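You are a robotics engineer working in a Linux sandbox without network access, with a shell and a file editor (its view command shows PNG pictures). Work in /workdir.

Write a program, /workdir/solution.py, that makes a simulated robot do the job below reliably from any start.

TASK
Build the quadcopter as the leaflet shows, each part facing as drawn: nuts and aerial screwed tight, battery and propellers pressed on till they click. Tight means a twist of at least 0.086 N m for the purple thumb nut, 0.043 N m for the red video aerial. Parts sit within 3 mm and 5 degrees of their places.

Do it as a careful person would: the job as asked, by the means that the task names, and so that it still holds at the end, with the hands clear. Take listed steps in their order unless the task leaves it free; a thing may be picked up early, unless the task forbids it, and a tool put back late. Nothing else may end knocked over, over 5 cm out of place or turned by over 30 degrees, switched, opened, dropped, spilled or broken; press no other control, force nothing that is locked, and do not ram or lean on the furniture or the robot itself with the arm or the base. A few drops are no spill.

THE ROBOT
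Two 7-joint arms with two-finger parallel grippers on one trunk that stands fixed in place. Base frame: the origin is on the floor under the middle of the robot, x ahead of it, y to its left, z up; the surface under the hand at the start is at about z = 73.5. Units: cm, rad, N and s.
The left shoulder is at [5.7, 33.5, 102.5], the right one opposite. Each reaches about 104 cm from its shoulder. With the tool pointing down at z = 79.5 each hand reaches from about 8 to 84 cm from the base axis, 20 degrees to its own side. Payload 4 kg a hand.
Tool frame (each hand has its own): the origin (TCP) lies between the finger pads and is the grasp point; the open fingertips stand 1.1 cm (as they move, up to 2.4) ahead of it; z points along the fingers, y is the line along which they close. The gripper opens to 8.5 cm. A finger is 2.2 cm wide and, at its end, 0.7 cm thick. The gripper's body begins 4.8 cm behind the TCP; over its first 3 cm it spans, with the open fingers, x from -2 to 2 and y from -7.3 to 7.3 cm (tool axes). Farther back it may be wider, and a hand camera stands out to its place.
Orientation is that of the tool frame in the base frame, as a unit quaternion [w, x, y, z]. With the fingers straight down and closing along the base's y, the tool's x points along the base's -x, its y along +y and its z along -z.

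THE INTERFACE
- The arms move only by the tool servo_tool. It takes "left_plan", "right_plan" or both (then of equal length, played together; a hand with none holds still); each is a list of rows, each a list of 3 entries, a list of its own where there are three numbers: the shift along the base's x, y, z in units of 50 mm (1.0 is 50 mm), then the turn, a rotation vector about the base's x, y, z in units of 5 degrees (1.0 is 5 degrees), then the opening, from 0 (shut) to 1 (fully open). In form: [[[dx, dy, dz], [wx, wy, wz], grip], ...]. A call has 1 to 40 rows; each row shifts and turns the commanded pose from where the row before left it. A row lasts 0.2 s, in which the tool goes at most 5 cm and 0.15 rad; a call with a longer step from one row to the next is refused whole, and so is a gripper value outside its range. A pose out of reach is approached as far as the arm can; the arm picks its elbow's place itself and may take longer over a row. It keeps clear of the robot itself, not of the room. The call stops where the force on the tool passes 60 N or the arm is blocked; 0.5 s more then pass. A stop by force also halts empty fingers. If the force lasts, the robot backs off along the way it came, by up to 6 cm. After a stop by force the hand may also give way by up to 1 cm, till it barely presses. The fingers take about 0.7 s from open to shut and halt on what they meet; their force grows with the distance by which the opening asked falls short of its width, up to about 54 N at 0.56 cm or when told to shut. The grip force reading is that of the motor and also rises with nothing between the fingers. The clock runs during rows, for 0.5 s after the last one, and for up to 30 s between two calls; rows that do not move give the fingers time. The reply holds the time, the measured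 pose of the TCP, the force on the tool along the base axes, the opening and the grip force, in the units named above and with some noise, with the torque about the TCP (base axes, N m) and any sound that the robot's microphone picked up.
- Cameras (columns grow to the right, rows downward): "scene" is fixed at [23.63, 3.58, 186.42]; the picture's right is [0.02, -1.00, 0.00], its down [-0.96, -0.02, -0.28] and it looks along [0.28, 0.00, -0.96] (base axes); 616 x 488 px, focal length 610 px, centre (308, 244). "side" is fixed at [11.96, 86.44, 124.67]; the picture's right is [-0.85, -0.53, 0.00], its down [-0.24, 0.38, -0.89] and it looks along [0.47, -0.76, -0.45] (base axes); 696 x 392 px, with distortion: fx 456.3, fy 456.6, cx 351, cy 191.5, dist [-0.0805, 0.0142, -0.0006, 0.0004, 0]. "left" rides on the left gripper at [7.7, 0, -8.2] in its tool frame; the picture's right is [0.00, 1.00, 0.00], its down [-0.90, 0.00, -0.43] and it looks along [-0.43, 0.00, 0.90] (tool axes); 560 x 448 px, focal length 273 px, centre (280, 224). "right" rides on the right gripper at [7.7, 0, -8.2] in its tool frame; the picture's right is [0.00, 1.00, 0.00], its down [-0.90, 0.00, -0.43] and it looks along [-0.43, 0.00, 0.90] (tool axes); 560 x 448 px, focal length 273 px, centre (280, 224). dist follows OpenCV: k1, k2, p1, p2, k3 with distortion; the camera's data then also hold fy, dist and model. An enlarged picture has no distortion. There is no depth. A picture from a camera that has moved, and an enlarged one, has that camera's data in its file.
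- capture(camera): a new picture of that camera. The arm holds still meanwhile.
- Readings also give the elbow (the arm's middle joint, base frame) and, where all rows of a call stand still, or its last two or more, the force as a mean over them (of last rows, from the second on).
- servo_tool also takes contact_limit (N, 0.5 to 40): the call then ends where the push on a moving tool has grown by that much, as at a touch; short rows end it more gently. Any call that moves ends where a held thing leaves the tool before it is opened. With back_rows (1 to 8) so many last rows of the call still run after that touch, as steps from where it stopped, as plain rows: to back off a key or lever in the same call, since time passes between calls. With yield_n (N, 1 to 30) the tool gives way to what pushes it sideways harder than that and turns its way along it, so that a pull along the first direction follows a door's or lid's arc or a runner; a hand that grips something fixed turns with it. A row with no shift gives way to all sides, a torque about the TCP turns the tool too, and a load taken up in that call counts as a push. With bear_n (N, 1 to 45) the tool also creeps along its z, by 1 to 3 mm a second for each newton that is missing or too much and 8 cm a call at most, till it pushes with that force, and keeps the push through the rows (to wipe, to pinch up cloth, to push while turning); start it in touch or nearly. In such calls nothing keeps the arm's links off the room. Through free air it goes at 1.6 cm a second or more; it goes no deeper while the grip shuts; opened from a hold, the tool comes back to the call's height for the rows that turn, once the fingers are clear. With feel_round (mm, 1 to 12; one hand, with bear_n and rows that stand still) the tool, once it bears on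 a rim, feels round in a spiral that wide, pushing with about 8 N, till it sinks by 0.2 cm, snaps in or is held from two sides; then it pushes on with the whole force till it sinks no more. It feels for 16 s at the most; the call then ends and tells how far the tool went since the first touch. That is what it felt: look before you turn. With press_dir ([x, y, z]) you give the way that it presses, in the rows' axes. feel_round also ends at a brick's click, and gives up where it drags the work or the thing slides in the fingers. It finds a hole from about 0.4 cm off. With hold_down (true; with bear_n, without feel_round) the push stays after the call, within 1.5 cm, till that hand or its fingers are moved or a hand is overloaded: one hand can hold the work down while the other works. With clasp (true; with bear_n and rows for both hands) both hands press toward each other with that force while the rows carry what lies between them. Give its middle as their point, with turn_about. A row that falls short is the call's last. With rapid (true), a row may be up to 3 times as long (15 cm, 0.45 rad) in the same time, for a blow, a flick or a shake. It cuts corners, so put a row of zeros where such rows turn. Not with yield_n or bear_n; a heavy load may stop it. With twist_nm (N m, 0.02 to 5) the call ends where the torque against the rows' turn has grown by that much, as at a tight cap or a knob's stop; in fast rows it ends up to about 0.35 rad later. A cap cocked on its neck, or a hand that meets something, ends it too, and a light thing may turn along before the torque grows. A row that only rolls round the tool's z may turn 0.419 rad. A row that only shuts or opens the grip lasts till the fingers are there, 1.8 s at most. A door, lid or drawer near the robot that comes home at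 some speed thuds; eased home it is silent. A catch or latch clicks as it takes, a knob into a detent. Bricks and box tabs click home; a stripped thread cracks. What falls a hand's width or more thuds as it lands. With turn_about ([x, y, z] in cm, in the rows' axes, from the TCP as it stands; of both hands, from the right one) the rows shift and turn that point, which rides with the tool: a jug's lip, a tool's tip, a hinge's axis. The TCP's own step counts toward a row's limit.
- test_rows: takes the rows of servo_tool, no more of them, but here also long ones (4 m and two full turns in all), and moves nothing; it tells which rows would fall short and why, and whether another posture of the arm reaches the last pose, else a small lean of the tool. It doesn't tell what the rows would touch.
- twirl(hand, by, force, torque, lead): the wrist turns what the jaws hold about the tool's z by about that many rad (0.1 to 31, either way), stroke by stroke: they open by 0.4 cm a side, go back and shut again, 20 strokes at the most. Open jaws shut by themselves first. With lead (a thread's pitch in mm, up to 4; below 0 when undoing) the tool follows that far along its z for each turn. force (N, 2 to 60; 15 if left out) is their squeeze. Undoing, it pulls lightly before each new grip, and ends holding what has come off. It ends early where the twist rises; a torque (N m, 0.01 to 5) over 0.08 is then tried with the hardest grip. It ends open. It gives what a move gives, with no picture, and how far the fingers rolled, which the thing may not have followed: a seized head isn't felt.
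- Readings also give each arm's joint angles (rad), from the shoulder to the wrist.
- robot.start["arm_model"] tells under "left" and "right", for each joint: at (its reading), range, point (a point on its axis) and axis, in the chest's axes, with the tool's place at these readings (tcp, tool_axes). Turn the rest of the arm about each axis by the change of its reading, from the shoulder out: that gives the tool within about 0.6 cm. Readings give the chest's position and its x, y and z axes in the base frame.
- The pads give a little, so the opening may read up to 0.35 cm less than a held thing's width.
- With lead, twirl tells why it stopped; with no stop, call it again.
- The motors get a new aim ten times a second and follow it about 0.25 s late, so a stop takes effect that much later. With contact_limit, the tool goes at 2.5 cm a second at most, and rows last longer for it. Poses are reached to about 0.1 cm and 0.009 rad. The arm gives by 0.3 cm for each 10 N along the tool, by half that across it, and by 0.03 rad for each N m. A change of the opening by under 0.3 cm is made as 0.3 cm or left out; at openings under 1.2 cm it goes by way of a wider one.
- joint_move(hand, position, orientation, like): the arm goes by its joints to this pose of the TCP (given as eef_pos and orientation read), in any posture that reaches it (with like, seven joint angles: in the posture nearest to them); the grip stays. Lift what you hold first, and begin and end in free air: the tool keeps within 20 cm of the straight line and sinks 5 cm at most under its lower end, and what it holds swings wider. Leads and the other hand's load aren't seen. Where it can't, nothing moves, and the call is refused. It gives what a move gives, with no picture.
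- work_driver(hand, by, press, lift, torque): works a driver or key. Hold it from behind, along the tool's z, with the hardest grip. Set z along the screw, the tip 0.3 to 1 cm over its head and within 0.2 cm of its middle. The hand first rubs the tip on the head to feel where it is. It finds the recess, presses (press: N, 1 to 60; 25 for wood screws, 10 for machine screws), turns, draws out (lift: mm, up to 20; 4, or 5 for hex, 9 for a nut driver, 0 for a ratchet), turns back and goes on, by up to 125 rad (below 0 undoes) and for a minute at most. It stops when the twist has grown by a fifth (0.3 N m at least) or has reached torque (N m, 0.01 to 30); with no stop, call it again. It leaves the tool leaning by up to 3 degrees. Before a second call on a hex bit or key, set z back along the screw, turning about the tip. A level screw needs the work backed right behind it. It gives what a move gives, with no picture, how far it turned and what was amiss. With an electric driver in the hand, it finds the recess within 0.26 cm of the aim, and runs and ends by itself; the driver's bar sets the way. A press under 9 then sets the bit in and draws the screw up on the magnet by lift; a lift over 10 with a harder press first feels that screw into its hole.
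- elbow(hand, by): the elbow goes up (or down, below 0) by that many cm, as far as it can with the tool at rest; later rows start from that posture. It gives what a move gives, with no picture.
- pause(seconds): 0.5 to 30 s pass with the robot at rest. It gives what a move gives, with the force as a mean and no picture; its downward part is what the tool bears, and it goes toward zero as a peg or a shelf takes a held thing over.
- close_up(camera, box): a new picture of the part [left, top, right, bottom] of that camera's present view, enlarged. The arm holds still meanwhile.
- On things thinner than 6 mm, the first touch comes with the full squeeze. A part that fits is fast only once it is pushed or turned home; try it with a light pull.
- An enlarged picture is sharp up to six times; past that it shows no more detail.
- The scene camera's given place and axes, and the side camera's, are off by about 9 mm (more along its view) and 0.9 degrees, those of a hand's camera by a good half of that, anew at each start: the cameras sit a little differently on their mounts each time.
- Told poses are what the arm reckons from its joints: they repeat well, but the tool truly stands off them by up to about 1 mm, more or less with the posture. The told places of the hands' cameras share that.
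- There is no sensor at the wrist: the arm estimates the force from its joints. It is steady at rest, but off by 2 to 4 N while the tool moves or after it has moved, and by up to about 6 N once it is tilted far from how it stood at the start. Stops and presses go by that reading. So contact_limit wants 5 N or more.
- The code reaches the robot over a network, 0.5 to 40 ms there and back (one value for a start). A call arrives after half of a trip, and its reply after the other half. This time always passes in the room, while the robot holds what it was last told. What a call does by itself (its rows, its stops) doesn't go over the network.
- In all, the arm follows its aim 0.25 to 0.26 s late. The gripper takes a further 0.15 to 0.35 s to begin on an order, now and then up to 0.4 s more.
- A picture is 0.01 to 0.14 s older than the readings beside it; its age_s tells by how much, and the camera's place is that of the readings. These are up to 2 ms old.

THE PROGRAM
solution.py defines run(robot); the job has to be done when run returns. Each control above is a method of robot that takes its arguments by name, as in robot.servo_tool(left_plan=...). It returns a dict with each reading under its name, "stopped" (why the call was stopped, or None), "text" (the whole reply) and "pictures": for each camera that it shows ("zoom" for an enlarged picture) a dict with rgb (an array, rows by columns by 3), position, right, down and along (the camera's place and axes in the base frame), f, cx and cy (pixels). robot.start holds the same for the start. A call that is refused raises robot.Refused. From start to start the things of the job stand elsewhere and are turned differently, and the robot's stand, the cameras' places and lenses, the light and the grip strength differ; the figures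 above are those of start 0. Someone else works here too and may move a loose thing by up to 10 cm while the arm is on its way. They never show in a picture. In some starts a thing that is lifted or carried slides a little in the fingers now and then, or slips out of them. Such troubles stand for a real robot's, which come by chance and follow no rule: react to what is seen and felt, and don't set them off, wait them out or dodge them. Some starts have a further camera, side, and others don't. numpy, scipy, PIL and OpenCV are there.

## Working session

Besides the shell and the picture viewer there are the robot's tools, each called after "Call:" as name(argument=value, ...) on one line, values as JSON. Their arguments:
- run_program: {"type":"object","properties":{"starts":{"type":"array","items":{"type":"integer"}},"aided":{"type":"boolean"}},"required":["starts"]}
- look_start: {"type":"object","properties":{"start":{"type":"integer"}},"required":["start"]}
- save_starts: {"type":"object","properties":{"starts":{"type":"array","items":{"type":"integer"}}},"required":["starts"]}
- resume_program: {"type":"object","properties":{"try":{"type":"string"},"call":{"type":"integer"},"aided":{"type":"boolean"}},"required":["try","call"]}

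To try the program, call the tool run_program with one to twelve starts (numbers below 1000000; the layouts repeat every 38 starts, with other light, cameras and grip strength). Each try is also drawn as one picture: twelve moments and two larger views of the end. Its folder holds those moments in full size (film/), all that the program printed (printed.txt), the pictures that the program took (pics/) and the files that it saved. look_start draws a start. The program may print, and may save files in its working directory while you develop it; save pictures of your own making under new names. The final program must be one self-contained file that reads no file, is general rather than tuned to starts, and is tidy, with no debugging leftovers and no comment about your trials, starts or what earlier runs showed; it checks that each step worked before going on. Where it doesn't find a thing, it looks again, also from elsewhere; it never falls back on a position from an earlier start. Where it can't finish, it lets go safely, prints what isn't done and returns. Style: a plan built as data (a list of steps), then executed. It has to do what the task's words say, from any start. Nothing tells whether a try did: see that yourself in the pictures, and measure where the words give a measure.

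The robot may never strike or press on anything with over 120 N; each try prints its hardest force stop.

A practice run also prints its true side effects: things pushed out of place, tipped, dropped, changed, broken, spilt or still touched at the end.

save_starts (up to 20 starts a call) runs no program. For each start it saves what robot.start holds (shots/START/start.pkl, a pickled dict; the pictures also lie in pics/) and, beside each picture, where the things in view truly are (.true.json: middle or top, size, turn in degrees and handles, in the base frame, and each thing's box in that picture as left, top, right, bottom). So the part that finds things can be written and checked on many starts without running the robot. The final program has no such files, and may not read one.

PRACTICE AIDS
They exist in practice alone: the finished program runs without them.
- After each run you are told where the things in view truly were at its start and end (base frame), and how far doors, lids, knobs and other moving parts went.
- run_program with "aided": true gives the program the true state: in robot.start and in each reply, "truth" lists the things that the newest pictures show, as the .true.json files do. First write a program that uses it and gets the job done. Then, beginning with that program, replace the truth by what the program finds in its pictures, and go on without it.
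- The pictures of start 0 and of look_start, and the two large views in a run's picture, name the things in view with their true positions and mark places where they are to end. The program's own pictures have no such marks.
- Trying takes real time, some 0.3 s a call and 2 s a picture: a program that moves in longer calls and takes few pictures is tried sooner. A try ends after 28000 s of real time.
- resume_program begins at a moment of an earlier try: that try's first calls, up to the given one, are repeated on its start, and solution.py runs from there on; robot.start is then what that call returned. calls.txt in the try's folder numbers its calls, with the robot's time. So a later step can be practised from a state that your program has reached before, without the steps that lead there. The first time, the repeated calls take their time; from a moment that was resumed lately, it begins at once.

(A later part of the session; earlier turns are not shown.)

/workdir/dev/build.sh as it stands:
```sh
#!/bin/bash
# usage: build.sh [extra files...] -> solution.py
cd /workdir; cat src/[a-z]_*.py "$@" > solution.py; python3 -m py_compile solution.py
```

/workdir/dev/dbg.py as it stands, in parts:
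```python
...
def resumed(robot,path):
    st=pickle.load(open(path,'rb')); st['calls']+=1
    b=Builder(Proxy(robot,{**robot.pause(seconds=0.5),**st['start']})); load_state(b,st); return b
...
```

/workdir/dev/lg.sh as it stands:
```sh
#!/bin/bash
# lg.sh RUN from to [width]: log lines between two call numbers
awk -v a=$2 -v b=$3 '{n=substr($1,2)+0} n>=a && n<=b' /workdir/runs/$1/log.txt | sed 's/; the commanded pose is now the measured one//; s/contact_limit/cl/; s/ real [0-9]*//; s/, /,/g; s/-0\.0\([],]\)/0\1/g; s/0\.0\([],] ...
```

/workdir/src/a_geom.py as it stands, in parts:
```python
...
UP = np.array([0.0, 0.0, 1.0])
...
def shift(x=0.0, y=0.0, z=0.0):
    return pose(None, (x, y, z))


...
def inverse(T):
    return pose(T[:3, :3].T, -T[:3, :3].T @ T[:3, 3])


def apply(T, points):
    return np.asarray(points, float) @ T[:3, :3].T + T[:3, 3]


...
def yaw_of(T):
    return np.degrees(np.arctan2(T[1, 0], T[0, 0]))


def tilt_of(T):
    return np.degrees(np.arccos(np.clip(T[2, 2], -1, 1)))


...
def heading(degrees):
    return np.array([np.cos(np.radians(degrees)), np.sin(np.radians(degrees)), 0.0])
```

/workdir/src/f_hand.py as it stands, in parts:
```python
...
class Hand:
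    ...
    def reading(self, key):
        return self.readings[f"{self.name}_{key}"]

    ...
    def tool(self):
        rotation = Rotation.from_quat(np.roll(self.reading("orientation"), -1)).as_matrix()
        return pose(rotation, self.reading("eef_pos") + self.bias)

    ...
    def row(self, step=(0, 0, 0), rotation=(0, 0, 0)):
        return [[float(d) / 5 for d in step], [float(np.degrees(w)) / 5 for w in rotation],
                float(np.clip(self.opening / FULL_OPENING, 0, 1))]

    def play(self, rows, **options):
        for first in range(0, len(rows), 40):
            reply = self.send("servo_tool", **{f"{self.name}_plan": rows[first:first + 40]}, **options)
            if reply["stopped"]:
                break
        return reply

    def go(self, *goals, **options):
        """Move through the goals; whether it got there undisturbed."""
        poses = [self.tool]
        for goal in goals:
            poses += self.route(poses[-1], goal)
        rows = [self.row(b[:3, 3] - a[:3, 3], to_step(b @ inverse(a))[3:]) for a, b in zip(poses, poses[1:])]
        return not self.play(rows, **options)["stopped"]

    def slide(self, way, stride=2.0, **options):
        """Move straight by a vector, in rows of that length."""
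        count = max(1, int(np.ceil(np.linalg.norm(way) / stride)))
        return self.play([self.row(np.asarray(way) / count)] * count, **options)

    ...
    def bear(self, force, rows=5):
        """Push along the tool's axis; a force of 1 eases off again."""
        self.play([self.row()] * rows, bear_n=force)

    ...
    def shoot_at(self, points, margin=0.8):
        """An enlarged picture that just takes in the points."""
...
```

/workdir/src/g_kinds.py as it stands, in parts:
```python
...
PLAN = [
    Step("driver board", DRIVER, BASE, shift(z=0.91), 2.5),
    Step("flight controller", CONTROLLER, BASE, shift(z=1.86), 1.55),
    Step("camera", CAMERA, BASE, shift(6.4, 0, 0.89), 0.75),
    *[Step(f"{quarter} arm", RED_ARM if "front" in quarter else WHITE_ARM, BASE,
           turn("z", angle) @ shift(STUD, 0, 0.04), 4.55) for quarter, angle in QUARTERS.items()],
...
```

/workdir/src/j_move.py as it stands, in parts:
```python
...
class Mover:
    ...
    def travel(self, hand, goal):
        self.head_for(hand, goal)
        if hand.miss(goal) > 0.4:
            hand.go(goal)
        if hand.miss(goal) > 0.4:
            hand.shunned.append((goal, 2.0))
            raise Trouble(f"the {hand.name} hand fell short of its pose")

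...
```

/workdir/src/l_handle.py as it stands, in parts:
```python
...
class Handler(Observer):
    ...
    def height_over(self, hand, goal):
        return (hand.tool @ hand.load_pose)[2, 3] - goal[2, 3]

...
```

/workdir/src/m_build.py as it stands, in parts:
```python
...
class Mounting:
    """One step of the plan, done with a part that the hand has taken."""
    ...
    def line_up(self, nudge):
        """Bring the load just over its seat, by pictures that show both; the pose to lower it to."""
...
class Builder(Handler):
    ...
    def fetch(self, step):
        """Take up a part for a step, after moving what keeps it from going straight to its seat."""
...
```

```bash
cd /workdir; cat dev/show.py dev/show1.py | head -60; grep -E "WORLD" runs/028_start4/log.txt | head -2 | cut -c1-900; dev/lg.sh 028_start4 315 408 150 | grep -v " fit#" | head -70; grep -c " fit#" runs/028_start4/log.txt
```

```text
"""show.py RUN n1 n2 ... : overlay of the fits on pictures n (append 'r' for raw)"""
import os
exec(open('/workdir/dev/lib.py').read())
KN={k.name:k for k,_ in INVENTORY}
def rundir(r): return sorted(glob.glob(f'/workdir/runs/{r}*'))[0] if not os.path.isdir(f'/workdir/runs/{r}') else f'/workdir/runs/{r}'
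import os
def getview(d,n):
    m=pickle.load(open(f'{d}/v/{n}.pkl','rb')); T=m['told']
    v=View(dict(rgb=cv2.imread(f'{d}/v/{n}.png')[...,::-1].copy(),position=T[:3,3],right=T[:3,0],down=T[:3,1],along=T[:3,2],f=m['f'],cx=m['centre'][0]+.5,cy=m['centre'][1]+.5))
    v.camera=m['camera']; v.tool=m['tool']; v.width=m['width']; v.n=n; return v
def getfits(d):
    out=[]
    if os.path.exists(f'{d}/fits.pkl'):
      with open(f'{d}/fits.pkl','rb') as f:
        while True:
            try: out.append(pickle.load(f))
            except EOFError: break
    return out
def sh(x): return KN[x].shape if isinstance(x,str) else Shape([Solid(r,p) for r,p in x])
if __name__=='__main__':
    d=rundir(sys.argv[1]); F=getfits(d); ims=[]
    for a in sys.argv[2:]:
        n=int(a.rstrip('r')); v=getview(d,n); im=cv2.resize((255*(v.rgb/255.)**0.8).astype(np.uint8),None,fx=1,fy=1)
        if not a.endswith('r'):
            last={f['name']:f for f in F if f['n']==n}
            for f in last.values(): im=draw(v,sh(f['shape']),f['pose'],[(sh(s),T) for s,T in f['others']],im=im)
        ims.append(im)
    montage(ims,'/workdir/dev/m.png',min(3,len(ims)) if len(ims)!=4 else 2,None,sys.argv[2:])
"""show1.py RUN:n[r] ... : first fit's result on each picture, cropped to the part"""
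import os
exec(open('/workdir/dev/show.py').read().split("if __name__")[0])
ims=[]
for a in sys.argv[1:]:
    r,n=a.split(':'); raw=n.endswith('r'); refit=n.endswith('f'); n=int(n.rstrip('rf')); d=f'/workdir/runs/{r}'; v=getview(d,n); f=[f for f in getfits(d) if f['n']==n][0]
    shape=KN[f['name']].shape if f['name'] in KN else sh(f['shape']); oth=[(sh(s),T) for s,T in f['others']]; T=f['pose']
    if refit: r=fit([v],shape,f['guess'],oth,f['slack'],f['span'],v.tool if f['who']=='measure_load' else np.eye(4)); T=r.pose; print(a,round(r.score,2))
    u=v.project(apply(T,shape.points)); c=(u.min(0)+u.max(0))/2; h=min(224,(u.max(0)-u.min(0)).max()/2+12); z=max(1,int(round(224/h)))
    im=cv2.resize((255*(v.rgb/255.)**0.8).astype(np.uint8),None,fx=z,fy=z,interpolation=cv2.INTER_CUBIC)
    if not raw: im=draw(v,shape,T,oth,im=im,zoom=z)
    ims.append(cv2.resize(cv2.getRectSubPix(im,(int(2*h*z),)*2,tuple(map(float,c*z))),(400,400),interpolation=cv2.INTER_AREA))
montage(ims,'/workdir/dev/m.png',4,None,sys.argv[1:])
[103] WORLD leaflet[83.0, -4.1, 0.1] bottom plate[50.9, -0.6, 176.4] top plate[43.6, 42.7, -87.0] yellow propeller[40.8, -25.6, 87.7] yellow propeller[67.3, -40.7, 90.9] blue propeller[62.3, -20.6, 10.4] blue propeller[36.9, -40.2, 110.4] battery[47.7, -13.7, -40.6] red arm[52.7, 28.2, 85.7] red arm[33.9, 12.1, -71.1] white armNone white arm[44.0, 17.5, 118.3] driver board[37.7, -2.4, 26.1] flight controller[68.4, 6.2, -165.1] aerial[59.6, 15.6, -150.8] stand[66.0, 26.7, -0.0] camera[35.3, -11.7, -177.0] thumb nut[60.7, 32.7, -8.2] thumb nut[56.8, 37.5, 3.9] thumb nut[62.2, 38.1, 8.5] thumb nut[57.1, 44.5, -1.5]
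[258] WORLD leaflet[83.0, -4.1, 0.1] bottom plate[51.0, -0.7, 176.5] top plate[43.6, 42.6, -86.9] yellow propeller[40.8, -25.6, 87.7] yellow propeller[67.2, -40.8, 91.0] blue propeller[62.3, -20.6, 10.5] blue propeller[36.8, -40.1, 110.4] battery[47.6, -13.7, -40.6] red arm[52.7, 28.2, 85.8] red arm[39.5, 19.2, -72.5] white armNone white arm[44.0, 17.5, 118.3] aerial[59.7, 15.5, -150.7] stand[66.0, 26.7, -0.0] thumb nut[60.7, 32.7, -12.2] thumb nut[56.8, 37.5, 3.8] thumb nut[62.2, 38.1, 14.6] thumb nut[57.2, 44.4, -1.8]
[315] < seated rear left arm [-0.02,-0.01,-0.01] tilt 0.6 yaw 0.5
[315] STATE mount rear left arm
[315] > mount rear right arm
[315] TROUBLE the white arm was not found
[315] > let_go left
[315] > let_go right
[316] r 5  t662 p[55.58,-5.7,91.41] e[-0.05,-0.02,-0.04] w2.29 F[-1.5,-1.5,0]
[317] r 18  t666 p[38.08,-54.06,105.56] e[0.03,-0.08,0.02] w2.29 F[-0.7,0.7,0.5]
[317] > let_go left
[317] > let_go right
[318] TRUTH red motor arm [45.2,6.2,76.0] yaw 132.0 tilt 0 foot 73.5
[318] TRUTH red motor arm [44.4,-6.6,76.0] yaw -138.0 tilt 0 foot 73.5
[318] TRUTH white motor arm [57.2,-7.3,76.0] yaw -48.0 tilt 0 foot 73.5
[318] > review
[319] l 2  t667 p[38.01,54.03,111.97] e[-0.07,0.06,-0.08] w2.31 F[-0.8,2.9,-3.2]
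[320] l joint_move {'hand': 'left','position': [45,32,112.0],'orientation': [0,0,1,0],'like': [-0.2,0.5,-0.8,1.3,0.3,1.4,2.5]} t670 p[44.99,32.0,111.9
[321] l 38  t679 p[54.98,56.16,111.96] e[-0.02,0.16,-0.04] w8.51 F[0.6,2.8,-0.9]
[324] l 10  t682 p[55.02,29.97,112.09] e[0,0.13,0.05] w8.51 F[-1.9,2.1,-1.2]
[327] l 27  t688 p[55.0,4.99,112.01] e[0,0.12,0.06] w8.51 F[1.7,1.7,-1.9]
[330] l 10  t691 p[55.03,30.09,111.99] e[0.03,0.21,0.05] w8.51 F[0,1.4,-2.3]
[333] l 11  t693 p[38.0,53.94,105.5] e[0.03,0.15,0.05] w8.51 F[0.3,0,-3.3]
[334] r 2  t694 p[38.06,-54.08,111.97] e[0.01,-0.1,-0.02] w2.29 F[-1.8,0.7,0.8]
[335] r joint_move {'hand': 'right','position': [45,-32,112.0],'orientation': [0,0,1,0],'like': [-0.2,0.5,-0.8,1.3,0.3,1.4,2.5]} t697 p[44.91,-32.07,1
[336] r 39  t706 p[55.13,-56.14,112.06] e[0.13,-0.14,0.06] w8.51 F[-0.6,0.5,0.8]
[339] r 10  t709 p[55.06,-30.05,111.91] e[0.18,-0.18,-0.04] w8.51 F[-1.4,-0.1,0.2]
[342] r 27  t715 p[55.04,-5.02,111.98] e[0.23,-0.2,-0.05] w8.51 F[-1.0,1.3,0.6]
[345] r 10  t718 p[55.05,-30.04,112.01] e[0.28,-0.24,-0.04] w8.51 F[-1.0,0.5,1.8]
[348] r 11  t728 p[37.94,-54.01,105.52] e[0.22,-0.25,-0.02] w8.51 F[-1.5,0.5,0.7]
[349] l 19  t733 p[65.6,3.78,96.66] e[0.09,0.06,0.02] w8.51 F[-1.6,0.2,0]
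[351] l 40  t742 p[78.81,23.82,91.61] e[-0.08,0.24,0.04] w8.51 F[1.7,-0.4,-1.7]
[352] l 5  t744 p[80.02,25.52,91.15] e[-0.07,0.16,0.04] w8.51 F[1.2,1.4,-1.4]
[354] l 40  t756 p[73.73,10.67,91.16] e[-0.15,-0.03,-0.11] w8.51 F[-0.6,2.7,-0.8]
[355] l 4  t757 p[73.28,9.55,91.21] e[-0.13,-0.03,-0.07] w8.51 F[-0.9,1.1,-0.9]
[357] l 40  t766 p[77.52,25.22,91.25] e[-0.21,0.13,-0.13] w8.51 F[0.7,1.5,-1.0]
[358] l 4  t767 p[77.91,26.34,91.15] e[-0.15,0.06,-0.24] w8.51 F[0,-0.4,-0.8]
[360] l 40  t778 p[41.98,29.85,111.92] e[-0.18,-0.1,-0.32] w8.51 F[0,-0.4,-1.2]
[361] l 1  t779 p[42.01,29.85,111.9] e[-0.15,-0.1,-0.34] w8.51 F[-0.1,-0.4,-1.2]
[364] l 10  t782 p[41.96,4.96,111.97] e[-0.19,-0.14,-0.37] w8.51 F[0.8,1.5,-2.5]
[367] l 8  t784 p[60.18,5.11,112.05] e[-2.01,-0.03,-0.32] w8.51 F[-1.6,3.0,-2.4] left hand out of reach,approached as far as the arm can: row 7 (row 7
[370] l 10  t787 p[64.0,30.04,111.96] e[-2.01,0.02,-0.37] w8.51 F[0.5,1.3,-1.4]
[373] l 21  t791 p[59.98,41.97,112.02] e[-2.03,-0.01,-0.34] w8.51 F[-1.1,1.7,-0.1]
[376] l 11  t794 p[55.93,12.04,112.01] e[-2.11,0.03,-0.34] w8.51 F[-0.2,1.4,-0.2]
[379] l 16  t809 p[37.97,53.99,105.5] e[-2.13,0.01,-0.34] w8.51 F[-0.8,2.5,-0.7]
[380] r 36  t817 p[79.19,-33.16,93.06] e[0.19,-0.27,-0.02] w8.51 F[-0.2,-0.5,0]
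[382] r 40  t826 p[69.49,-12.23,98.2] e[0.12,-0.21,-0.02] w8.51 F[-0.2,1.0,2.1]
[383] r 5  t827 p[68.57,-10.28,98.64] e[0.07,-0.14,-0.04] w8.51 F[-1.2,0,1.4]
[385] r 40  t839 p[76.4,-31.26,92.02] e[0,-0.31,0.04] w8.51 F[0.4,-0.1,-1.0]
[386] r 5  t840 p[77.08,-33.18,91.38] e[-0.03,-0.36,0] w8.51 F[-0.3,0.7,0.3]
[388] r 40  t849 p[67.32,-12.04,96.47] e[-0.08,-0.18,-0.02] w8.51 F[-0.1,0.7,1.7]
[389] r 5  t850 p[66.4,-10.23,96.91] e[-0.13,-0.26,-0.04] w8.51 F[1.0,0.3,3.2]
[391] r 12  t856 p[42.01,-29.96,111.99] e[-0.12,-0.22,-0.05] w8.51 F[-1.5,0.7,2.7]
[394] r 10  t859 p[41.93,-5.03,112.06] e[-0.19,-0.25,0] w8.51 F[-1.0,0.7,2.5]
[397] r 8  t861 p[60.09,-4.99,111.87] e[-2.1,-0.25,-0.12] w8.51 F[-1.2,0.5,0.8] right hand out of reach,approached as far as the arm can: row 7 (row 7
[400] r 10  t864 p[64.03,-30.05,112.08] e[-2.07,-0.3,-0.04] w8.51 F[-0.9,0.3,0.9]
[403] r 20  t868 p[60.05,-42.09,112.11] e[-2.02,-0.39,0.07] w8.51 F[-1.2,0.1,0.4]
[406] r 11  t871 p[56.01,-11.98,111.98] e[-2.01,-0.37,0.05] w8.51 F[-0.5,-0.2,0.1]
[408] WORLD leaflet[83.0,-4.1,0.1] bottom plate[51.0,-0.6,176.3] top plate[43.7,42.5,-86.9] yellow propeller[40.8,-25.6,87.7] yellow propeller[67.2,-4
[408] STATE review 
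[408] > mount rear right arm
[408] TROUBLE the white arm was not found
[408] > let_go left
[408] > let_go right
441
```

```bash
cd /workdir; python dev/show.py 028_start4 322r 323r 325r 326r 331r 332r 362r 363r 374r
```

```text
(no output)
```

View /workdir/dev/m.png

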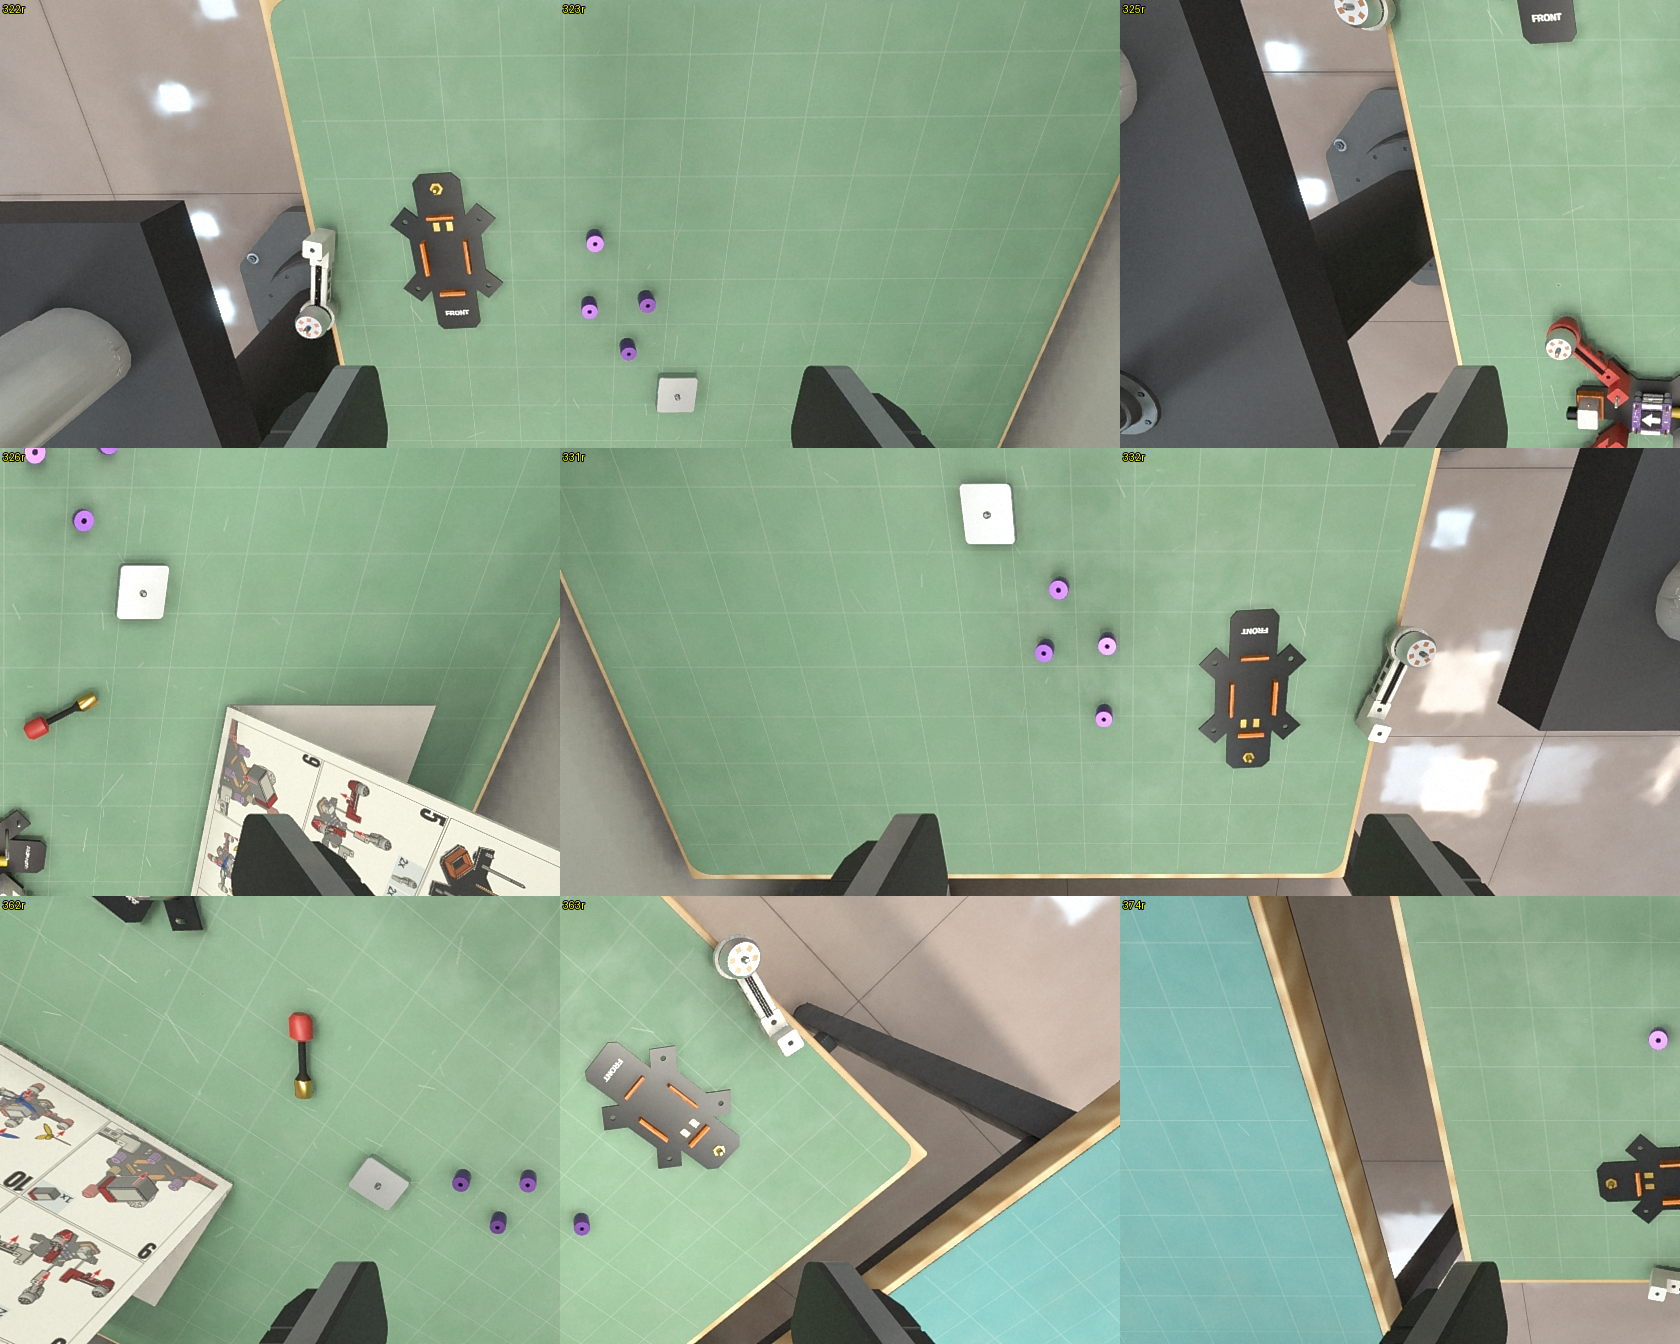

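```bash
cd /workdir; dev/lg.sh 028_start8 303 314 260; echo; dev/lg.sh 028_start8 343 349 260;  echo; dev/lg.sh 028_start8 380 386 260; grep -n "out of reach" runs/028_start6/log.txt | cut -c1-250 | head
```

```text
[303]   fit#303 measure_load thumb nut score 0.80 n139 d[0,-0.02,-0.01] rot[-0.5,-0.1,0]
[303]   fit#303 measure_drone drone score 0.87 n920 d[0.01,0.05,0] rot[0,0,0]
[303] > lower left 
[304] l 1  t499 p[50.37,1.82,82.77] e[0.01,-0.05,-0.01] w1.57 F[-0.3,-2.5,0.1]
[305] l 13 {'cl': 8} t502 p[50.36,1.87,81.65] e[0,0,0] w1.57 F[0.6,-1.4,0.1] stopped in row 10 (left hand): the force on the tool changed by as much as was asked; the commanded pose now lies on the row's line,as far along as the tool got
[305] < lower 0.43
[306] l twirl {'hand': 'left','by': 2,'force': 15,'torque': 0.05,'lead': 0.7} t510 p[50.27,1.88,81.64] e[0,0,0] w2.37 F[-0.2,-2.1,0.3] fingers rolled: 2.007 strokes: 2
[307] l 3  t511 p[50.28,1.78,86.17] e[-0.01,-0.03,0.03] w2.37 F[0.4,-0.9,-0.8]
[307] > measure
[308]   fit#308 measure_drone drone score 0.81 n758 d[-0.03,0,-0.01] rot[0,0,-0.5]
[308]   fit#308 measure thumb nut score 0.75 n160 d[0,0.01,-0.03] rot[0,0.1,0]
[308] < seated rear right nut [0,0.01,-0.03] tilt 0.1 yaw -0.0
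[308] STATE mount rear right nut
[308] > mount aerial
[308] > move_aside aerial[59.5,19.4,74.3]
[308] > take aerial[59.5,19.4,74.3] left lean35/52 open3.3 cost1.60
[309] l 10  t515 p[64.16,21.92,80.04] e[-0.31,-0.41,0.1] w4.29 F[-1.0,-1.3,-1.0] left hand out of reach,approached as far as the arm can: row 9 (row 9: joint 6 at its end (1 is at the shoulder); short by 0.5 cm and 0.017 rad)
[310] l 1  t515 p[64.23,21.97,80.04] e[-0.53,-0.74,0.16] w4.29 F[-0.5,-0.5,0] left hand out of reach,approached as far as the arm can: row 1 (row 1: joint 6 at its end (1 is at the shoulder); short by 0.4 cm and 0.0 rad)
[310] TROUBLE the left hand fell short of its pose
[310] > let_go left
[311] l 6  t516 p[64.0,21.91,82.43] e[-0.76,-0.8,-8.91] w4.29 F[1.7,-0.9,-0.2] left hand out of reach,approached as far as the arm can: row 2 (row 2: joint 6 at its end (1 is at the shoulder); short by 1.3 cm and 0.0 rad)
[312] l 5  t517 p[63.84,21.95,85.24] e[-0.92,-0.76,-15.17] w4.29 F[-0.1,-0.4,0.3] left hand out of reach,approached as far as the arm can: row 2 (row 2: joint 6 at its end (1 is at the shoulder); short by 1.0 cm and 0.0 rad)
[313] l 4  t518 p[63.74,21.95,86.7] e[-1.02,-0.76,-19.97] w4.29 F[1.4,-0.3,0.2] left hand out of reach,approached as far as the arm can: row 2 (row 2: joint 6 at its end (1 is at the shoulder); short by 1.6 cm and 0.0 rad)
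[313] > let_go right
[314] l 15  t522 p[37.91,54.11,105.6] e[-1.11,-0.65,-19.87] w4.29 F[-1.1,-0.8,-0.3]
[314] > let_go left
[314] > let_go right

[344] WORLD leaflet[87.2,6.4,-8.4] bottom plate[52.4,-2.5,-105.6] yellow propeller[37.8,-22.4,2.3] yellow propeller[59.5,-47.1,41.9] blue propeller[38.0,-36.7,-2.0] blue propeller[56.2,-24.0,29.6] battery[73.5,-29.7,-116.3] aerial[59.4,19.4,30.2] stand[66.2,23
[344] STATE review 
[344] > mount aerial
[344] > move_aside aerial[59.4,19.4,74.3]
[344] > take aerial[59.4,19.4,74.3] left lean35/52 open3.3 cost1.59
[345] r 11  t578 p[37.92,-54.02,105.51] e[0,-0.2,0.04] w8.51 F[-1.4,-1.3,0.1]
[346] l 16  t582 p[64.07,22.6,80.19] e[-0.37,0.48,0.22] w4.35 F[0.5,-0.5,-0.3] left hand out of reach,approached as far as the arm can: row 15 (row 15: joint 6 at its end (1 is at the shoulder); short by 0.5 cm and 0.017 rad)
[347] l 1  t583 p[64.04,22.6,80.14] e[-0.7,0.8,0.38] w4.35 F[0.5,-0.6,0.4] left hand out of reach,approached as far as the arm can: row 1 (row 1: joint 6 at its end (1 is at the shoulder); short by 0.4 cm and 0.0 rad)
[347] TROUBLE the left hand fell short of its pose
[347] > let_go left
[348] l 6  t584 p[63.92,22.56,82.94] e[-0.82,0.76,-8.19] w4.35 F[-0.3,-0.7,-0.1] left hand out of reach,approached as far as the arm can: row 2 (row 2: joint 6 at its end (1 is at the shoulder); short by 1.0 cm and 0.0 rad)
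[349] l 5  t585 p[63.68,22.56,85.5] e[-1.06,0.76,-14.19] w4.35 F[-0.2,-0.1,-0.4] left hand out of reach,approached as far as the arm can: row 2 (row 2: joint 6 at its end (1 is at the shoulder); short by 0.9 cm and 0.0 rad)

[381] WORLD leaflet[87.2,6.4,-8.4] bottom plate[52.4,-2.5,-105.6] yellow propeller[37.8,-22.4,2.2] yellow propeller[59.4,-46.9,42.0] blue propeller[38.0,-36.6,-2.0] blue propeller[56.1,-24.1,29.6] battery[73.5,-29.8,-116.3] aerial[59.5,19.4,30.2] stand[66.2,23
[381] STATE review 
[381] > mount aerial
[381] > move_aside aerial[59.5,19.4,74.3]
[381] > take aerial[59.5,19.4,74.3] left lean35/52 open3.3 cost1.59
[382] r 11  t645 p[37.98,-53.92,105.46] e[0.06,-0.16,0] w8.51 F[-1.0,-1.7,-0.3]
[383] l 16  t649 p[64.02,22.83,80.33] e[-0.23,0.65,0.41] w4.29 F[-0.6,-0.5,0.4] left hand out of reach,approached as far as the arm can: row 15 (row 15: joint 6 at its end (1 is at the shoulder); short by 0.7 cm and 0.017 rad)
[384] l 1  t650 p[64.08,22.59,80.24] e[-0.54,0.98,0.67] w4.29 F[0.2,-0.6,1.2] left hand out of reach,approached as far as the arm can: row 1 (row 1: joint 6 at its end (1 is at the shoulder); short by 0.6 cm and 0.017 rad)
[384] TROUBLE the left hand fell short of its pose
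[384] > let_go left
[385] l 6  t651 p[63.93,22.67,83.04] e[-0.69,1.06,-7.78] w4.29 F[-0.9,-0.7,-0.5] left hand out of reach,approached as far as the arm can: row 2 (row 2: joint 6 at its end (1 is at the shoulder); short by 1.0 cm and 0.0 rad)
[386] l 5  t652 p[63.68,22.55,85.58] e[-0.94,0.94,-13.7] w4.29 F[0.7,-0.5,-0.1] left hand out of reach,approached as far as the arm can: row 2 (row 2: joint 6 at its end (1 is at the shoulder); short by 0.9 cm and 0.0 rad)
597:[459] l 8  t881 p[60.18,4.96,111.88] e[-1.87,-0.18,-0.08] w8.53 F[-1.0,-0.9,-1.4] left hand out of reach, approached as far as the arm can: row 7 (row 7: joint 6 at its end (1 is at the shoulder); short by 1.8 cm and 0.0 rad)
622:[498] r 8  t964 p[60.08,-5.09,111.99] e[-1.8,-0.21,-0.2] w8.53 F[-1.6,0.9,-1.1] right hand out of reach, approached as far as the arm can: row 7 (row 7: joint 6 at its end (1 is at the shoulder); short by 2.0 cm and 0.0 rad)
704:[581] l 8  t1142 p[60.09,4.99,112.03] e[-1.76,0.09,-0.06] w8.53 F[-0.2,-2.1,-2.2] left hand out of reach, approached as far as the arm can: row 7 (row 7: joint 6 at its end (1 is at the shoulder); short by 2.0 cm and 0.0 rad)
1058:[847] l 15  t1592 p[66.77,25.74,83.02] e[-10.41,-11.87,1.47] w4.03 F[-1.1,-1.9,-0.9] left hand out of reach, approached as far as the arm can: row 10 (row 10: joint 7 at its end (1 is at the shoulder); short by 2.2 cm and 0.017 rad)
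1059:[848] l 5  t1593 p[66.84,25.75,83.01] e[-20.8,-23.73,2.93] w4.03 F[-1.8,-0.6,-0.3] left hand out of reach, approached as far as the arm can: row 1 (row 1: joint 7 at its end (1 is at the shoulder); short by 3.1 cm and 0.017 rad)
1062:[849] l 5  t1594 p[66.84,25.94,84.72] e[-20.8,-23.54,-3.85] w4.03 F[0.4,-1.0,0.1] left hand out of reach, approached as far as the arm can: row 2 (row 2: joint 7 at its end (1 is at the shoulder); short by 1.8 cm and 0.0 rad)
1063:[850] l 4  t1595 p[66.72,26.08,86.31] e[-20.92,-23.4,-9.03] w4.03 F[-0.8,-2.1,-0.7] left hand out of reach, approached as far as the arm can: row 2 (row 2: joint 7 at its end (1 is at the shoulder); short by 1.8 cm and 0.0 rad)
1064:[851] l 3  t1596 p[66.69,26.28,87.99] e[-20.95,-23.2,-12.54] w4.03 F[-0.6,-1.5,-0.8] left hand out of reach, approached as far as the arm can: row 2 (row 2: joint 7 at its end (1 is at the shoulder); short by 1.8 cm and 0.017 rad)
```

```bash
cd /workdir; dev/lg.sh 028_start1 232 346 150 | grep -v "let_go\|TRUTH" | awk '{n=substr($1,2)+0} !(n>262 && n<291) && !(n>309 && n<338)' | cut -c1-150
```

```text
[232]   fit#232 measure_load white arm score 0.98 n436 d[0,0,0] rot[-0.1,0,0]
[232]   fit#232 measure_drone drone score 0.90 n607 d[0,-0.02,0] rot[0,0,0]
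[233] l 1  t387 p[45.62,0.22,81.69] e[0.04,0.06,-0.08] w1.4 F[0.4,0,0.2]
[234]   fit#234 measure_load white arm score 0.98 n435 d[0,0,0] rot[0,0,0]
[234]   fit#234 measure_drone drone score 0.90 n619 d[-0.01,0.03,0] rot[0,0,0]
[235] l 1  t388 p[45.6,0.19,81.82] e[0.04,0.02,-0.04] w1.4 F[0.4,0.4,-1.1]
[236]   fit#236 measure_load white arm score 0.98 n436 d[0,0,0] rot[0,0,0]
[236]   fit#236 measure_drone drone score 0.89 n619 d[0.02,-0.01,0] rot[0,0,0]
[236] > lower left 
[237] l 1  t389 p[45.63,0.21,81.8] e[0.06,0,-0.06] w1.4 F[0.5,0.4,-1.1]
[238] l 30 {'cl': 8} t395 p[45.67,0.22,76.89] e[0,0,0] w1.4 F[1.6,-0.2,0.4] stopped in row 28 (left hand): the force on the tool changed by as much as
[238] < lower 0.016
[239] l 1  t396 p[45.68,0.22,76.88] e[0.01,0,-0.01] w2.08 F[1.8,-0.1,0.4]
[240] l 3  t398 p[45.61,0.25,81.33] e[-0.04,0,-0.06] w2.08 F[1.0,2.2,-0.3]
[240] > measure
[241]   fit#241 measure_drone drone score 0.90 n654 d[0.03,-0.02,0] rot[0,0,0]
[241]   fit#241 measure white arm score 0.98 n809 d[0.03,0.01,0.01] rot[-0.1,-0.1,-0.1]
[241] < seated rear right arm [-0.02,-0.03,0.01] tilt 0.2 yaw -0.1
[241] STATE mount rear right arm
[241] > mount top plate
[241] > take top plate[50.1,49.1,74.1] left lean0/0 open5.7 cost0.00
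[242] l 17  t402 p[50.05,49.3,80.68] e[-0.01,0.07,-0.05] w6.72 F[1.1,1.4,0.3]
[243]   fit#243 spot top plate score 0.92 n1160 d[-0.01,-0.01,0.01] rot[0,0,-0.1]
[244] l 2  t404 p[49.96,49.18,78.72] e[-0.06,0.02,-0.01] w5.72 F[1.8,1.0,0.4]
[245] l 1 {'cl': 8} t405 p[50.01,49.27,76.08] e[-0.06,0.07,-0.12] w5.72 F[1.9,2.0,-0.1]
[246] l 1  t406 p[50.14,49.23,76.12] e[0.07,0.03,-0.08] w4.16 F[1.1,1.4,-0.6]
[247]   fit#247 measure_grasp top plate score 0.94 n935 d[0.17,-0.1,0] rot[0.1,0,0.2]
[248] l 1  t407 p[50.03,49.2,77.62] e[-0.05,0.04,-0.06] w4.16 F[0.8,0.7,0]
[248] < take 1.0
[249] l 22  t413 p[54.08,-4.0,82.48] e[0,0.05,-0.1] w4.16 F[1.8,1.4,-0.9]
[249] > line_up 
[250]   fit#250 measure_load top plate score 0.94 n902 d[0,0.01,0] rot[0,-0.1,0]
[250]   fit#250 measure_drone drone score 0.97 n349 d[0,0.06,-0.01] rot[0,0,-0.1]
[251] l 1  t414 p[54.02,-3.94,81.95] e[-0.02,0.07,-0.03] w4.16 F[2.8,0.8,0.2]
[252]   fit#252 measure_load top plate score 0.94 n906 d[0,0,0] rot[0,0,0]
[252]   fit#252 measure_drone drone score 0.97 n334 d[-0.01,0.01,0] rot[0,0,0]
[252] > lower left 
[253] l 1  t415 p[54.04,-4.0,81.89] e[-0.01,0.02,-0.1] w4.16 F[2.5,0,1.1]
[254] l 15 {'cl': 8} t417 p[54.07,-3.98,81.38] e[0,0,0] w4.16 F[1.5,0.3,0.9] stopped in row 7 (left hand): the force on the tool changed by as much as
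[254] < lower 1.406
[255] l 18 {'cl': 28} t420 p[54.07,-3.95,81.11] e[0,0,0] w4.16 F[-0.5,0.8,-1.3] stopped in row 12 (left hand): the force on the tool changed by as muc
[256] l 1  t421 p[54.1,-3.98,81.2] e[0.03,-0.03,0.09] w4.92 F[1.4,0.2,-0.3]
[257] l 3  t422 p[54.03,-3.99,85.7] e[-0.02,-0.02,0.09] w4.92 F[2.4,1.5,0.5]
[257] > measure
[258]   fit#258 measure_drone drone score 0.94 n396 d[-0.01,0.01,-0.01] rot[0,0,0]
[258]   fit#258 measure top plate score 0.96 n1055 d[-0.01,0.02,0.92] rot[-1.1,3.0,0.1]
[258] < seated top plate [-0.02,0,0.92] tilt 3.2 yaw 0.1
[258] TROUBLE the top plate does not sit right
[259] l 3  t423 p[54.06,-4.01,91.47] e[-0.01,-0.05,0.06] w4.92 F[0.3,1.2,-0.3]
[260] l 20  t428 p[38.05,54.05,105.5] e[0.04,0,0.07] w4.92 F[1.6,1.5,-0.2]
[261] > review
[262] l 2  t429 p[38.07,53.96,112.03] e[0.06,-0.09,0.1] w4.92 F[2.3,1.8,1.4]
[291] r 24  t489 p[54.35,-3.79,85.34] e[0.19,0.07,-0.14] w6.72 F[0.7,-1.9,0.6]
[291] > measure
[292]   fit#292 measure_drone drone score 0.91 n418 d[0.02,-0.05,-0.01] rot[0,0,-0.1]
[292]   fit#292 measure top plate score 0.93 n1138 d[-0.02,0.03,0.88] rot[-1.2,2.9,0.1]
[292] < seated top plate [-0.04,-0.01,0.88] tilt 3.1 yaw 0.1
[293] r 2  t490 p[54.3,-4.08,83.49] e[0.27,0.01,-0.05] w5.72 F[0.3,-1.4,0]
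[294] r 1 {'cl': 8} t492 p[54.05,-4.08,80.87] e[0.21,0.01,-0.09] w5.72 F[-0.1,-1.3,0.3]
[295] r 1  t494 p[54.07,-4.11,80.92] e[0.23,-0.02,-0.04] w4.16 F[-0.2,-0.6,-0.3]
[296]   fit#296 measure_grasp top plate score 0.93 n926 d[-0.08,-0.04,0] rot[0.1,0.1,0]
[297] r 2  t495 p[54.07,-4.11,82.9] e[0.25,-0.02,-0.09] w4.16 F[-0.6,-1.4,-3.7]
[298] r 3  t496 p[53.93,-4.2,82.56] e[0.17,-0.07,-0.11] w4.16 F[-0.4,-0.7,-2.6]
[298] > line_up 
[299]   fit#299 measure_load top plate score 0.87 n911 d[0,0,0] rot[0,0.1,0]
[299]   fit#299 measure_drone drone score 0.37 n379 d[-0.18,0.96,0] rot[0,0,0.5]
[299]   fit#299 measure_drone drone score 0.29 n376 d[-0.27,0.05,0] rot[0,0,1.7]
[299]   fit#299 measure_drone drone score 0.27 n364 d[0.43,0.37,0] rot[0,0,-1.4]
[299]   fit#299 measure_drone drone score 0.18 n402 d[0.58,0.37,0] rot[0,0,0.8]
[299]   fit#299 measure_drone drone score 0.19 n402 d[-0.25,0.17,0] rot[0,0,-0.7]
[299]   fit#299 measure_drone drone score 0.14 n387 d[0.4,-0.08,0] rot[0,0,2.1]
[299]   fit#299 measure_drone drone score 0.09 n436 d[0.74,-0.2,0] rot[0,0,-0.2]
[299]   fit#299 measure_drone drone score 0.08 n461 d[0.73,0.01,0] rot[0,0,0.5]
[299]   fit#299 measure_drone drone score 0.04 n431 d[0.17,-0.8,0] rot[0,0,0.1]
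[299] TROUBLE the drone is not where it was
[300] r 1  t498 p[53.91,-4.12,84.08] e[0.17,-0.04,-0.13] w4.16 F[0.8,-0.9,-3.6]
[301] r 11  t501 p[48.02,-27.79,80.78] e[0.13,-0.02,1.71] w4.16 F[-8.0,-2.8,36.8]
[301] > lower right  
[302] r 1  t502 p[48.02,-27.78,80.76] e[0.1,0.02,1.69] w4.16 F[-10.4,-2.5,37.3]
[303] r 27 {'cl': 6} t503 p[48.08,-27.87,80.76] e[0,0,0] w4.16 F[-0.5,-0.9,1.2] stopped in row 3 (right hand): the force on the tool changed by as muc
[303] < lower 4.319
[304] r 1  t505 p[48.09,-27.86,80.77] e[0.01,0.01,0.01] w5.64 F[1.1,-0.3,0.6]
[305] r 3  t506 p[48.37,-27.76,85.24] e[0.05,0.01,-0.01] w5.64 F[0.5,-0.4,-1.0]
[306] r 4  t507 p[48.33,-27.72,91.45] e[0.01,0.05,-0.06] w5.64 F[0.3,0.7,-1.3]
[307] r 25  t513 p[38.05,-54.07,105.4] e[0.07,-0.02,-0.16] w5.64 F[0.1,1.4,0.9]
[308] > review
[309] l 2  t514 p[37.98,53.97,112.04] e[-0.08,-0.18,-0.02] w8.53 F[1.1,1.5,0.2]
[338] r 10  t575 p[48.21,-27.68,85.18] e[-0.28,0.02,0.09] w6.72 F[-0.3,0.4,-0.8]
[339]   fit#339 spot top plate score 0.83 n1196 d[0.02,-0.04,-0.01] rot[0,0,0]
[340] r 2  t576 p[48.23,-27.87,83.24] e[-0.28,0.02,0.09] w5.72 F[1.2,-0.7,0.1]
[341] r 1 {'cl': 8} t578 p[48.17,-27.95,80.74] e[-0.22,-0.02,0.09] w5.72 F[0.9,0.1,-0.4]
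[342] r 1  t580 p[48.14,-27.95,80.79] e[-0.25,-0.02,0.14] w4.16 F[0.5,-1.1,-0.6]
[343]   fit#343 measure_grasp top plate score 0.96 n1010 d[0,0.02,-0.02] rot[0.4,0.1,0]
[344] r 1  t580 p[48.17,-27.94,82.35] e[-0.19,-0.04,0.2] w4.16 F[0.2,-0.8,-5.5]
[344] < take 1.0
[344] > set_down right 
[345] r 13  t584 p[48.88,1.04,79.95] e[0.73,-1.13,2.71] w4.16 F[0.4,-24.9,42.0]
[346] r 1  t585 p[48.73,1.21,80.08] e[0,0,0] w4.16 F[-3.5,-1.2,2.9] stops so far: 1,the hardest at 84 N stopped in row 1 (right hand): the force on th
[346] TROUBLE the right hand fell short of its pose
```

```bash
cd /workdir; for d in runs/024_* runs/025_* runs/028_*; do echo -n "${d#runs/} "; awk '/> mount top plate/{on=1} /> mount front left nut/{on=0} on && (/< lower/ || /< seated/ || /contact_limit.: 28/ || /> take top/ )' $d/log.txt | sed -E "s/.*> take top plate\[[^]]*\] (.)[a-z]* lean0\/0 open([0-9.]*).*/T\1\2/; s/.*< lower (.*)/L\1/; s/.*seated top plate \[(.*), (.*), (.*)\] tilt (.*) yaw.*/S(\3,\4°)/; s/.*28\} t[0-9]* p\[[^,]*,[^,]*,([^]]*)\].*/X\1/" | cut -c1-24 | head -12 | tr '\n' ' '; echo; done
```

```text
024_start0 Tl5.7 Tl5.7 L1.398 L0.086 S(0.06,0.1°) 
024_start1 Tl5.7 L0.082 S(0.05,0.2°) 
024_start2 Tl5.7 L0.041 S(0.03,0.1°) 
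024_start3 Tl5.7 L1.234 L1.339 L1.548 L0.013 S(0.0,0.0°) 
025_start1 Tl5.7 L1.31 L1.395 L1.588 L1.568 L0.111 S(0.07,0.2°) 
025_start10 Tl5.7 L1.249 L0.076 S(0.04,0.3°) 
025_start12 Tl5.7 L0.05 S(0.06,0.3°) 
025_start15 Tl5.7 Tl5.7 L0.042 Tr5.7 L1.238 L1.217 L0.052 S(0.01,0.1°) 
025_start19 Tl5.7 L-0.019 S(0.01,0.1°) 
025_start22 [255] > take top plate[9 [290] > take top plate[9 L-0.062 Tr5.7 L0.036 S(-0.01,0.1°) 
025_start4 
025_start5 Tl5.7 L0.055 S(0.04,0.0°) 
025_start6 
025_start7 Tl5.7 L1.271 L0.024 S(0.05,0.1°) 
025_start8 
025_start9 Tl5.7 L1.202 L1.281 L1.527 L1.313 L0.012 S(0.01,0.0°) 
028_start1 Tl5.7 L1.406 X81.11 S(0.92,3.2°) S(0.88,3.1°) L4.319 [337] > take top plate[4 L3.632 
028_start11 Tl5.7 L1.337 X80.01 S(0.03,0.2°) 
028_start12 Tl5.7 L1.394 X81.06 S(0.07,0.1°) 
028_start13 Tl5.7 L1.291 X80.04 S(0.02,0.3°) 
028_start14 Tl5.7 L1.309 X80.11 S(0.03,0.2°) 
028_start22 [262] > take top plate[9 L-0.065 Tr5.7 L1.256 X80.09 S(0.01,0.1°) 
028_start4 
028_start5 Tl5.7 L1.344 X80.06 S(0.02,0.1°) 
028_start6 Tl5.7 L1.359 X81.06 S(1.05,4.9°) S(0.94,4.9°) L-0.149 [650] > take top plate[4 Tl5.7 L1.496 X81.51 L1.471 X81.49 
028_start7 Tl5.7 L0.656 Tl5.7 Tl5.7 L0.016 S(0.04,0.1°) 
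028_start8 Tl5.7 L1.305 X79.91 S(-0.01,0.1°) 
028_start9 Tl5.7 L0.022 S(0.03,0.3°) 
```

```bash
cd /workdir; python dev/show.py 028_start1 252r 258r 292r 299r
```

```text
(no output)
```

View /workdir/dev/m.png

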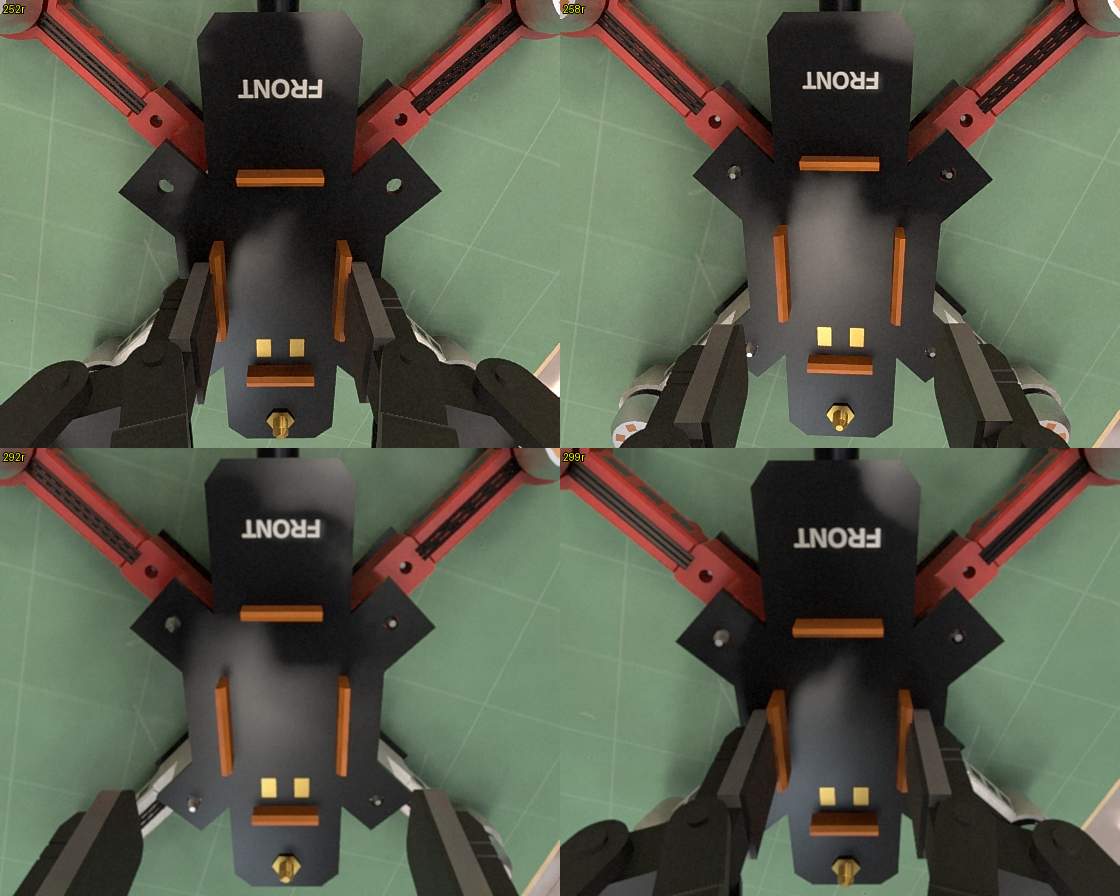

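```bash
cd /workdir; cat dev/x2.py; ls runs/028_start1/state_* | tr '\n' ' '; sed -n '240,244p' runs/028_start1/calls.txt | cut -c1-150
```

```text
def run(robot):
    name='left'
    row=lambda dz:[[0,0,dz/5],[0,0,0],0]
    for lim in (14,20,26):
        r=robot.servo_tool(**{name+'_plan':[row(-0.2)]*14},contact_limit=lim)
        print(r[name+'_eef_pos'],r[name+'_contact_force'],r[name+'_grip_width'],str(r['stopped'])[:20])
        if r[name+'_eef_pos'][2]<80.3: break
runs/028_start1/state_102.pkl runs/028_start1/state_118.pkl runs/028_start1/state_149.pkl runs/028_start1/state_169.pkl runs/028_start1/state_188.pkl runs/028_start1/state_205.pkl runs/028_start1/state_221.pkl runs/028_start1/state_241.pkl runs/028_start1/state_290.pkl runs/028_start1/state_337.pkl runs/028_start1/state_432.pkl runs/028_start1/state_501.pkl runs/028_start1/state_55.pkl runs/028_start1/state_570.pkl runs/028_start1/state_639.pkl runs/028_start1/state_708.pkl 240 397.7 s servo_tool
241 397.7 s close_up
242 402.0 s servo_tool
243 402.0 s close_up
244 403.6 s servo_tool
```

```bash
cd /workdir; cat > dev/x2.py <<'EOF'
def run(robot):
    b=resumed(robot,'/workdir/runs/028_start1/state_241.pkl')
    step=next(s for s in PLAN if s.name=='top plate')
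    tr=b.fetch(step); hand=tr.hand; m=Mounting(b,step,tr)
    b.travel(hand, shift(z=step.lead + 1.0) @ m.seat @ inverse(hand.load_pose))
    rng=np.random.default_rng(0)
    out=open('exp.txt','w',buffering=1)
    def off(): 
        o=inverse(m.seat)@hand.tool@hand.load_pose; return f"({o[0,3]:.2f},{o[1,3]:.2f},{o[2,3]:.2f},y{yaw_of(o):.2f},t{tilt_of(o):.1f})"
    for k,(dx,dy) in enumerate(list(product((-.1,0,.1),(-.1,0,.1)))*2):
        goal=m.line_up(shift(dx,dy))
        hand.go(shift(z=hand.tool[2, 3] - (goal @ inverse(hand.load_pose))[2, 3]) @ goal @ inverse(hand.load_pose))
        a=off()
        r=hand.slide(-(b.height_over(hand,goal)-0.5)*UP,0.15,contact_limit=6)
        line=f"{k} {dx},{dy} {a} -> {off()} F{hand.reading('contact_force')}"
        if r['stopped']:
            v=hand.shoot_at(apply(m.seat,[(3.4,3.4,1.5),(3.4,-3.4,1.5)]),0.5); line+=f" pic{v.n}"
            t0=r['time']
            if k<9:
                r=hand.play([hand.row()]*3,bear_n=6,feel_round=2)
                line+=f" feel {off()} {r['time']-t0:.0f}s {r['text'].splitlines()[-1][-150:]}"
            else:
                c=[0.1*heading(a) for a in range(0,721,45)]; c=[np.zeros(3),*c,np.zeros(3)]
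                r=hand.play([hand.row(q-p) for p,q in zip(c,c[1:])],bear_n=5)
                line+=f" wiggle {off()} {r['time']-t0:.0f}s"
            hand.bear(1)
        hand.slide((step.lead+0.6-b.height_over(hand,goal))*UP,0.4)
        line+=f" upF{hand.reading('contact_force')[2]}"
        print(line,file=out)
EOF
dev/build.sh dev/dbg.py dev/x2.py
```

```text
(no output)
```

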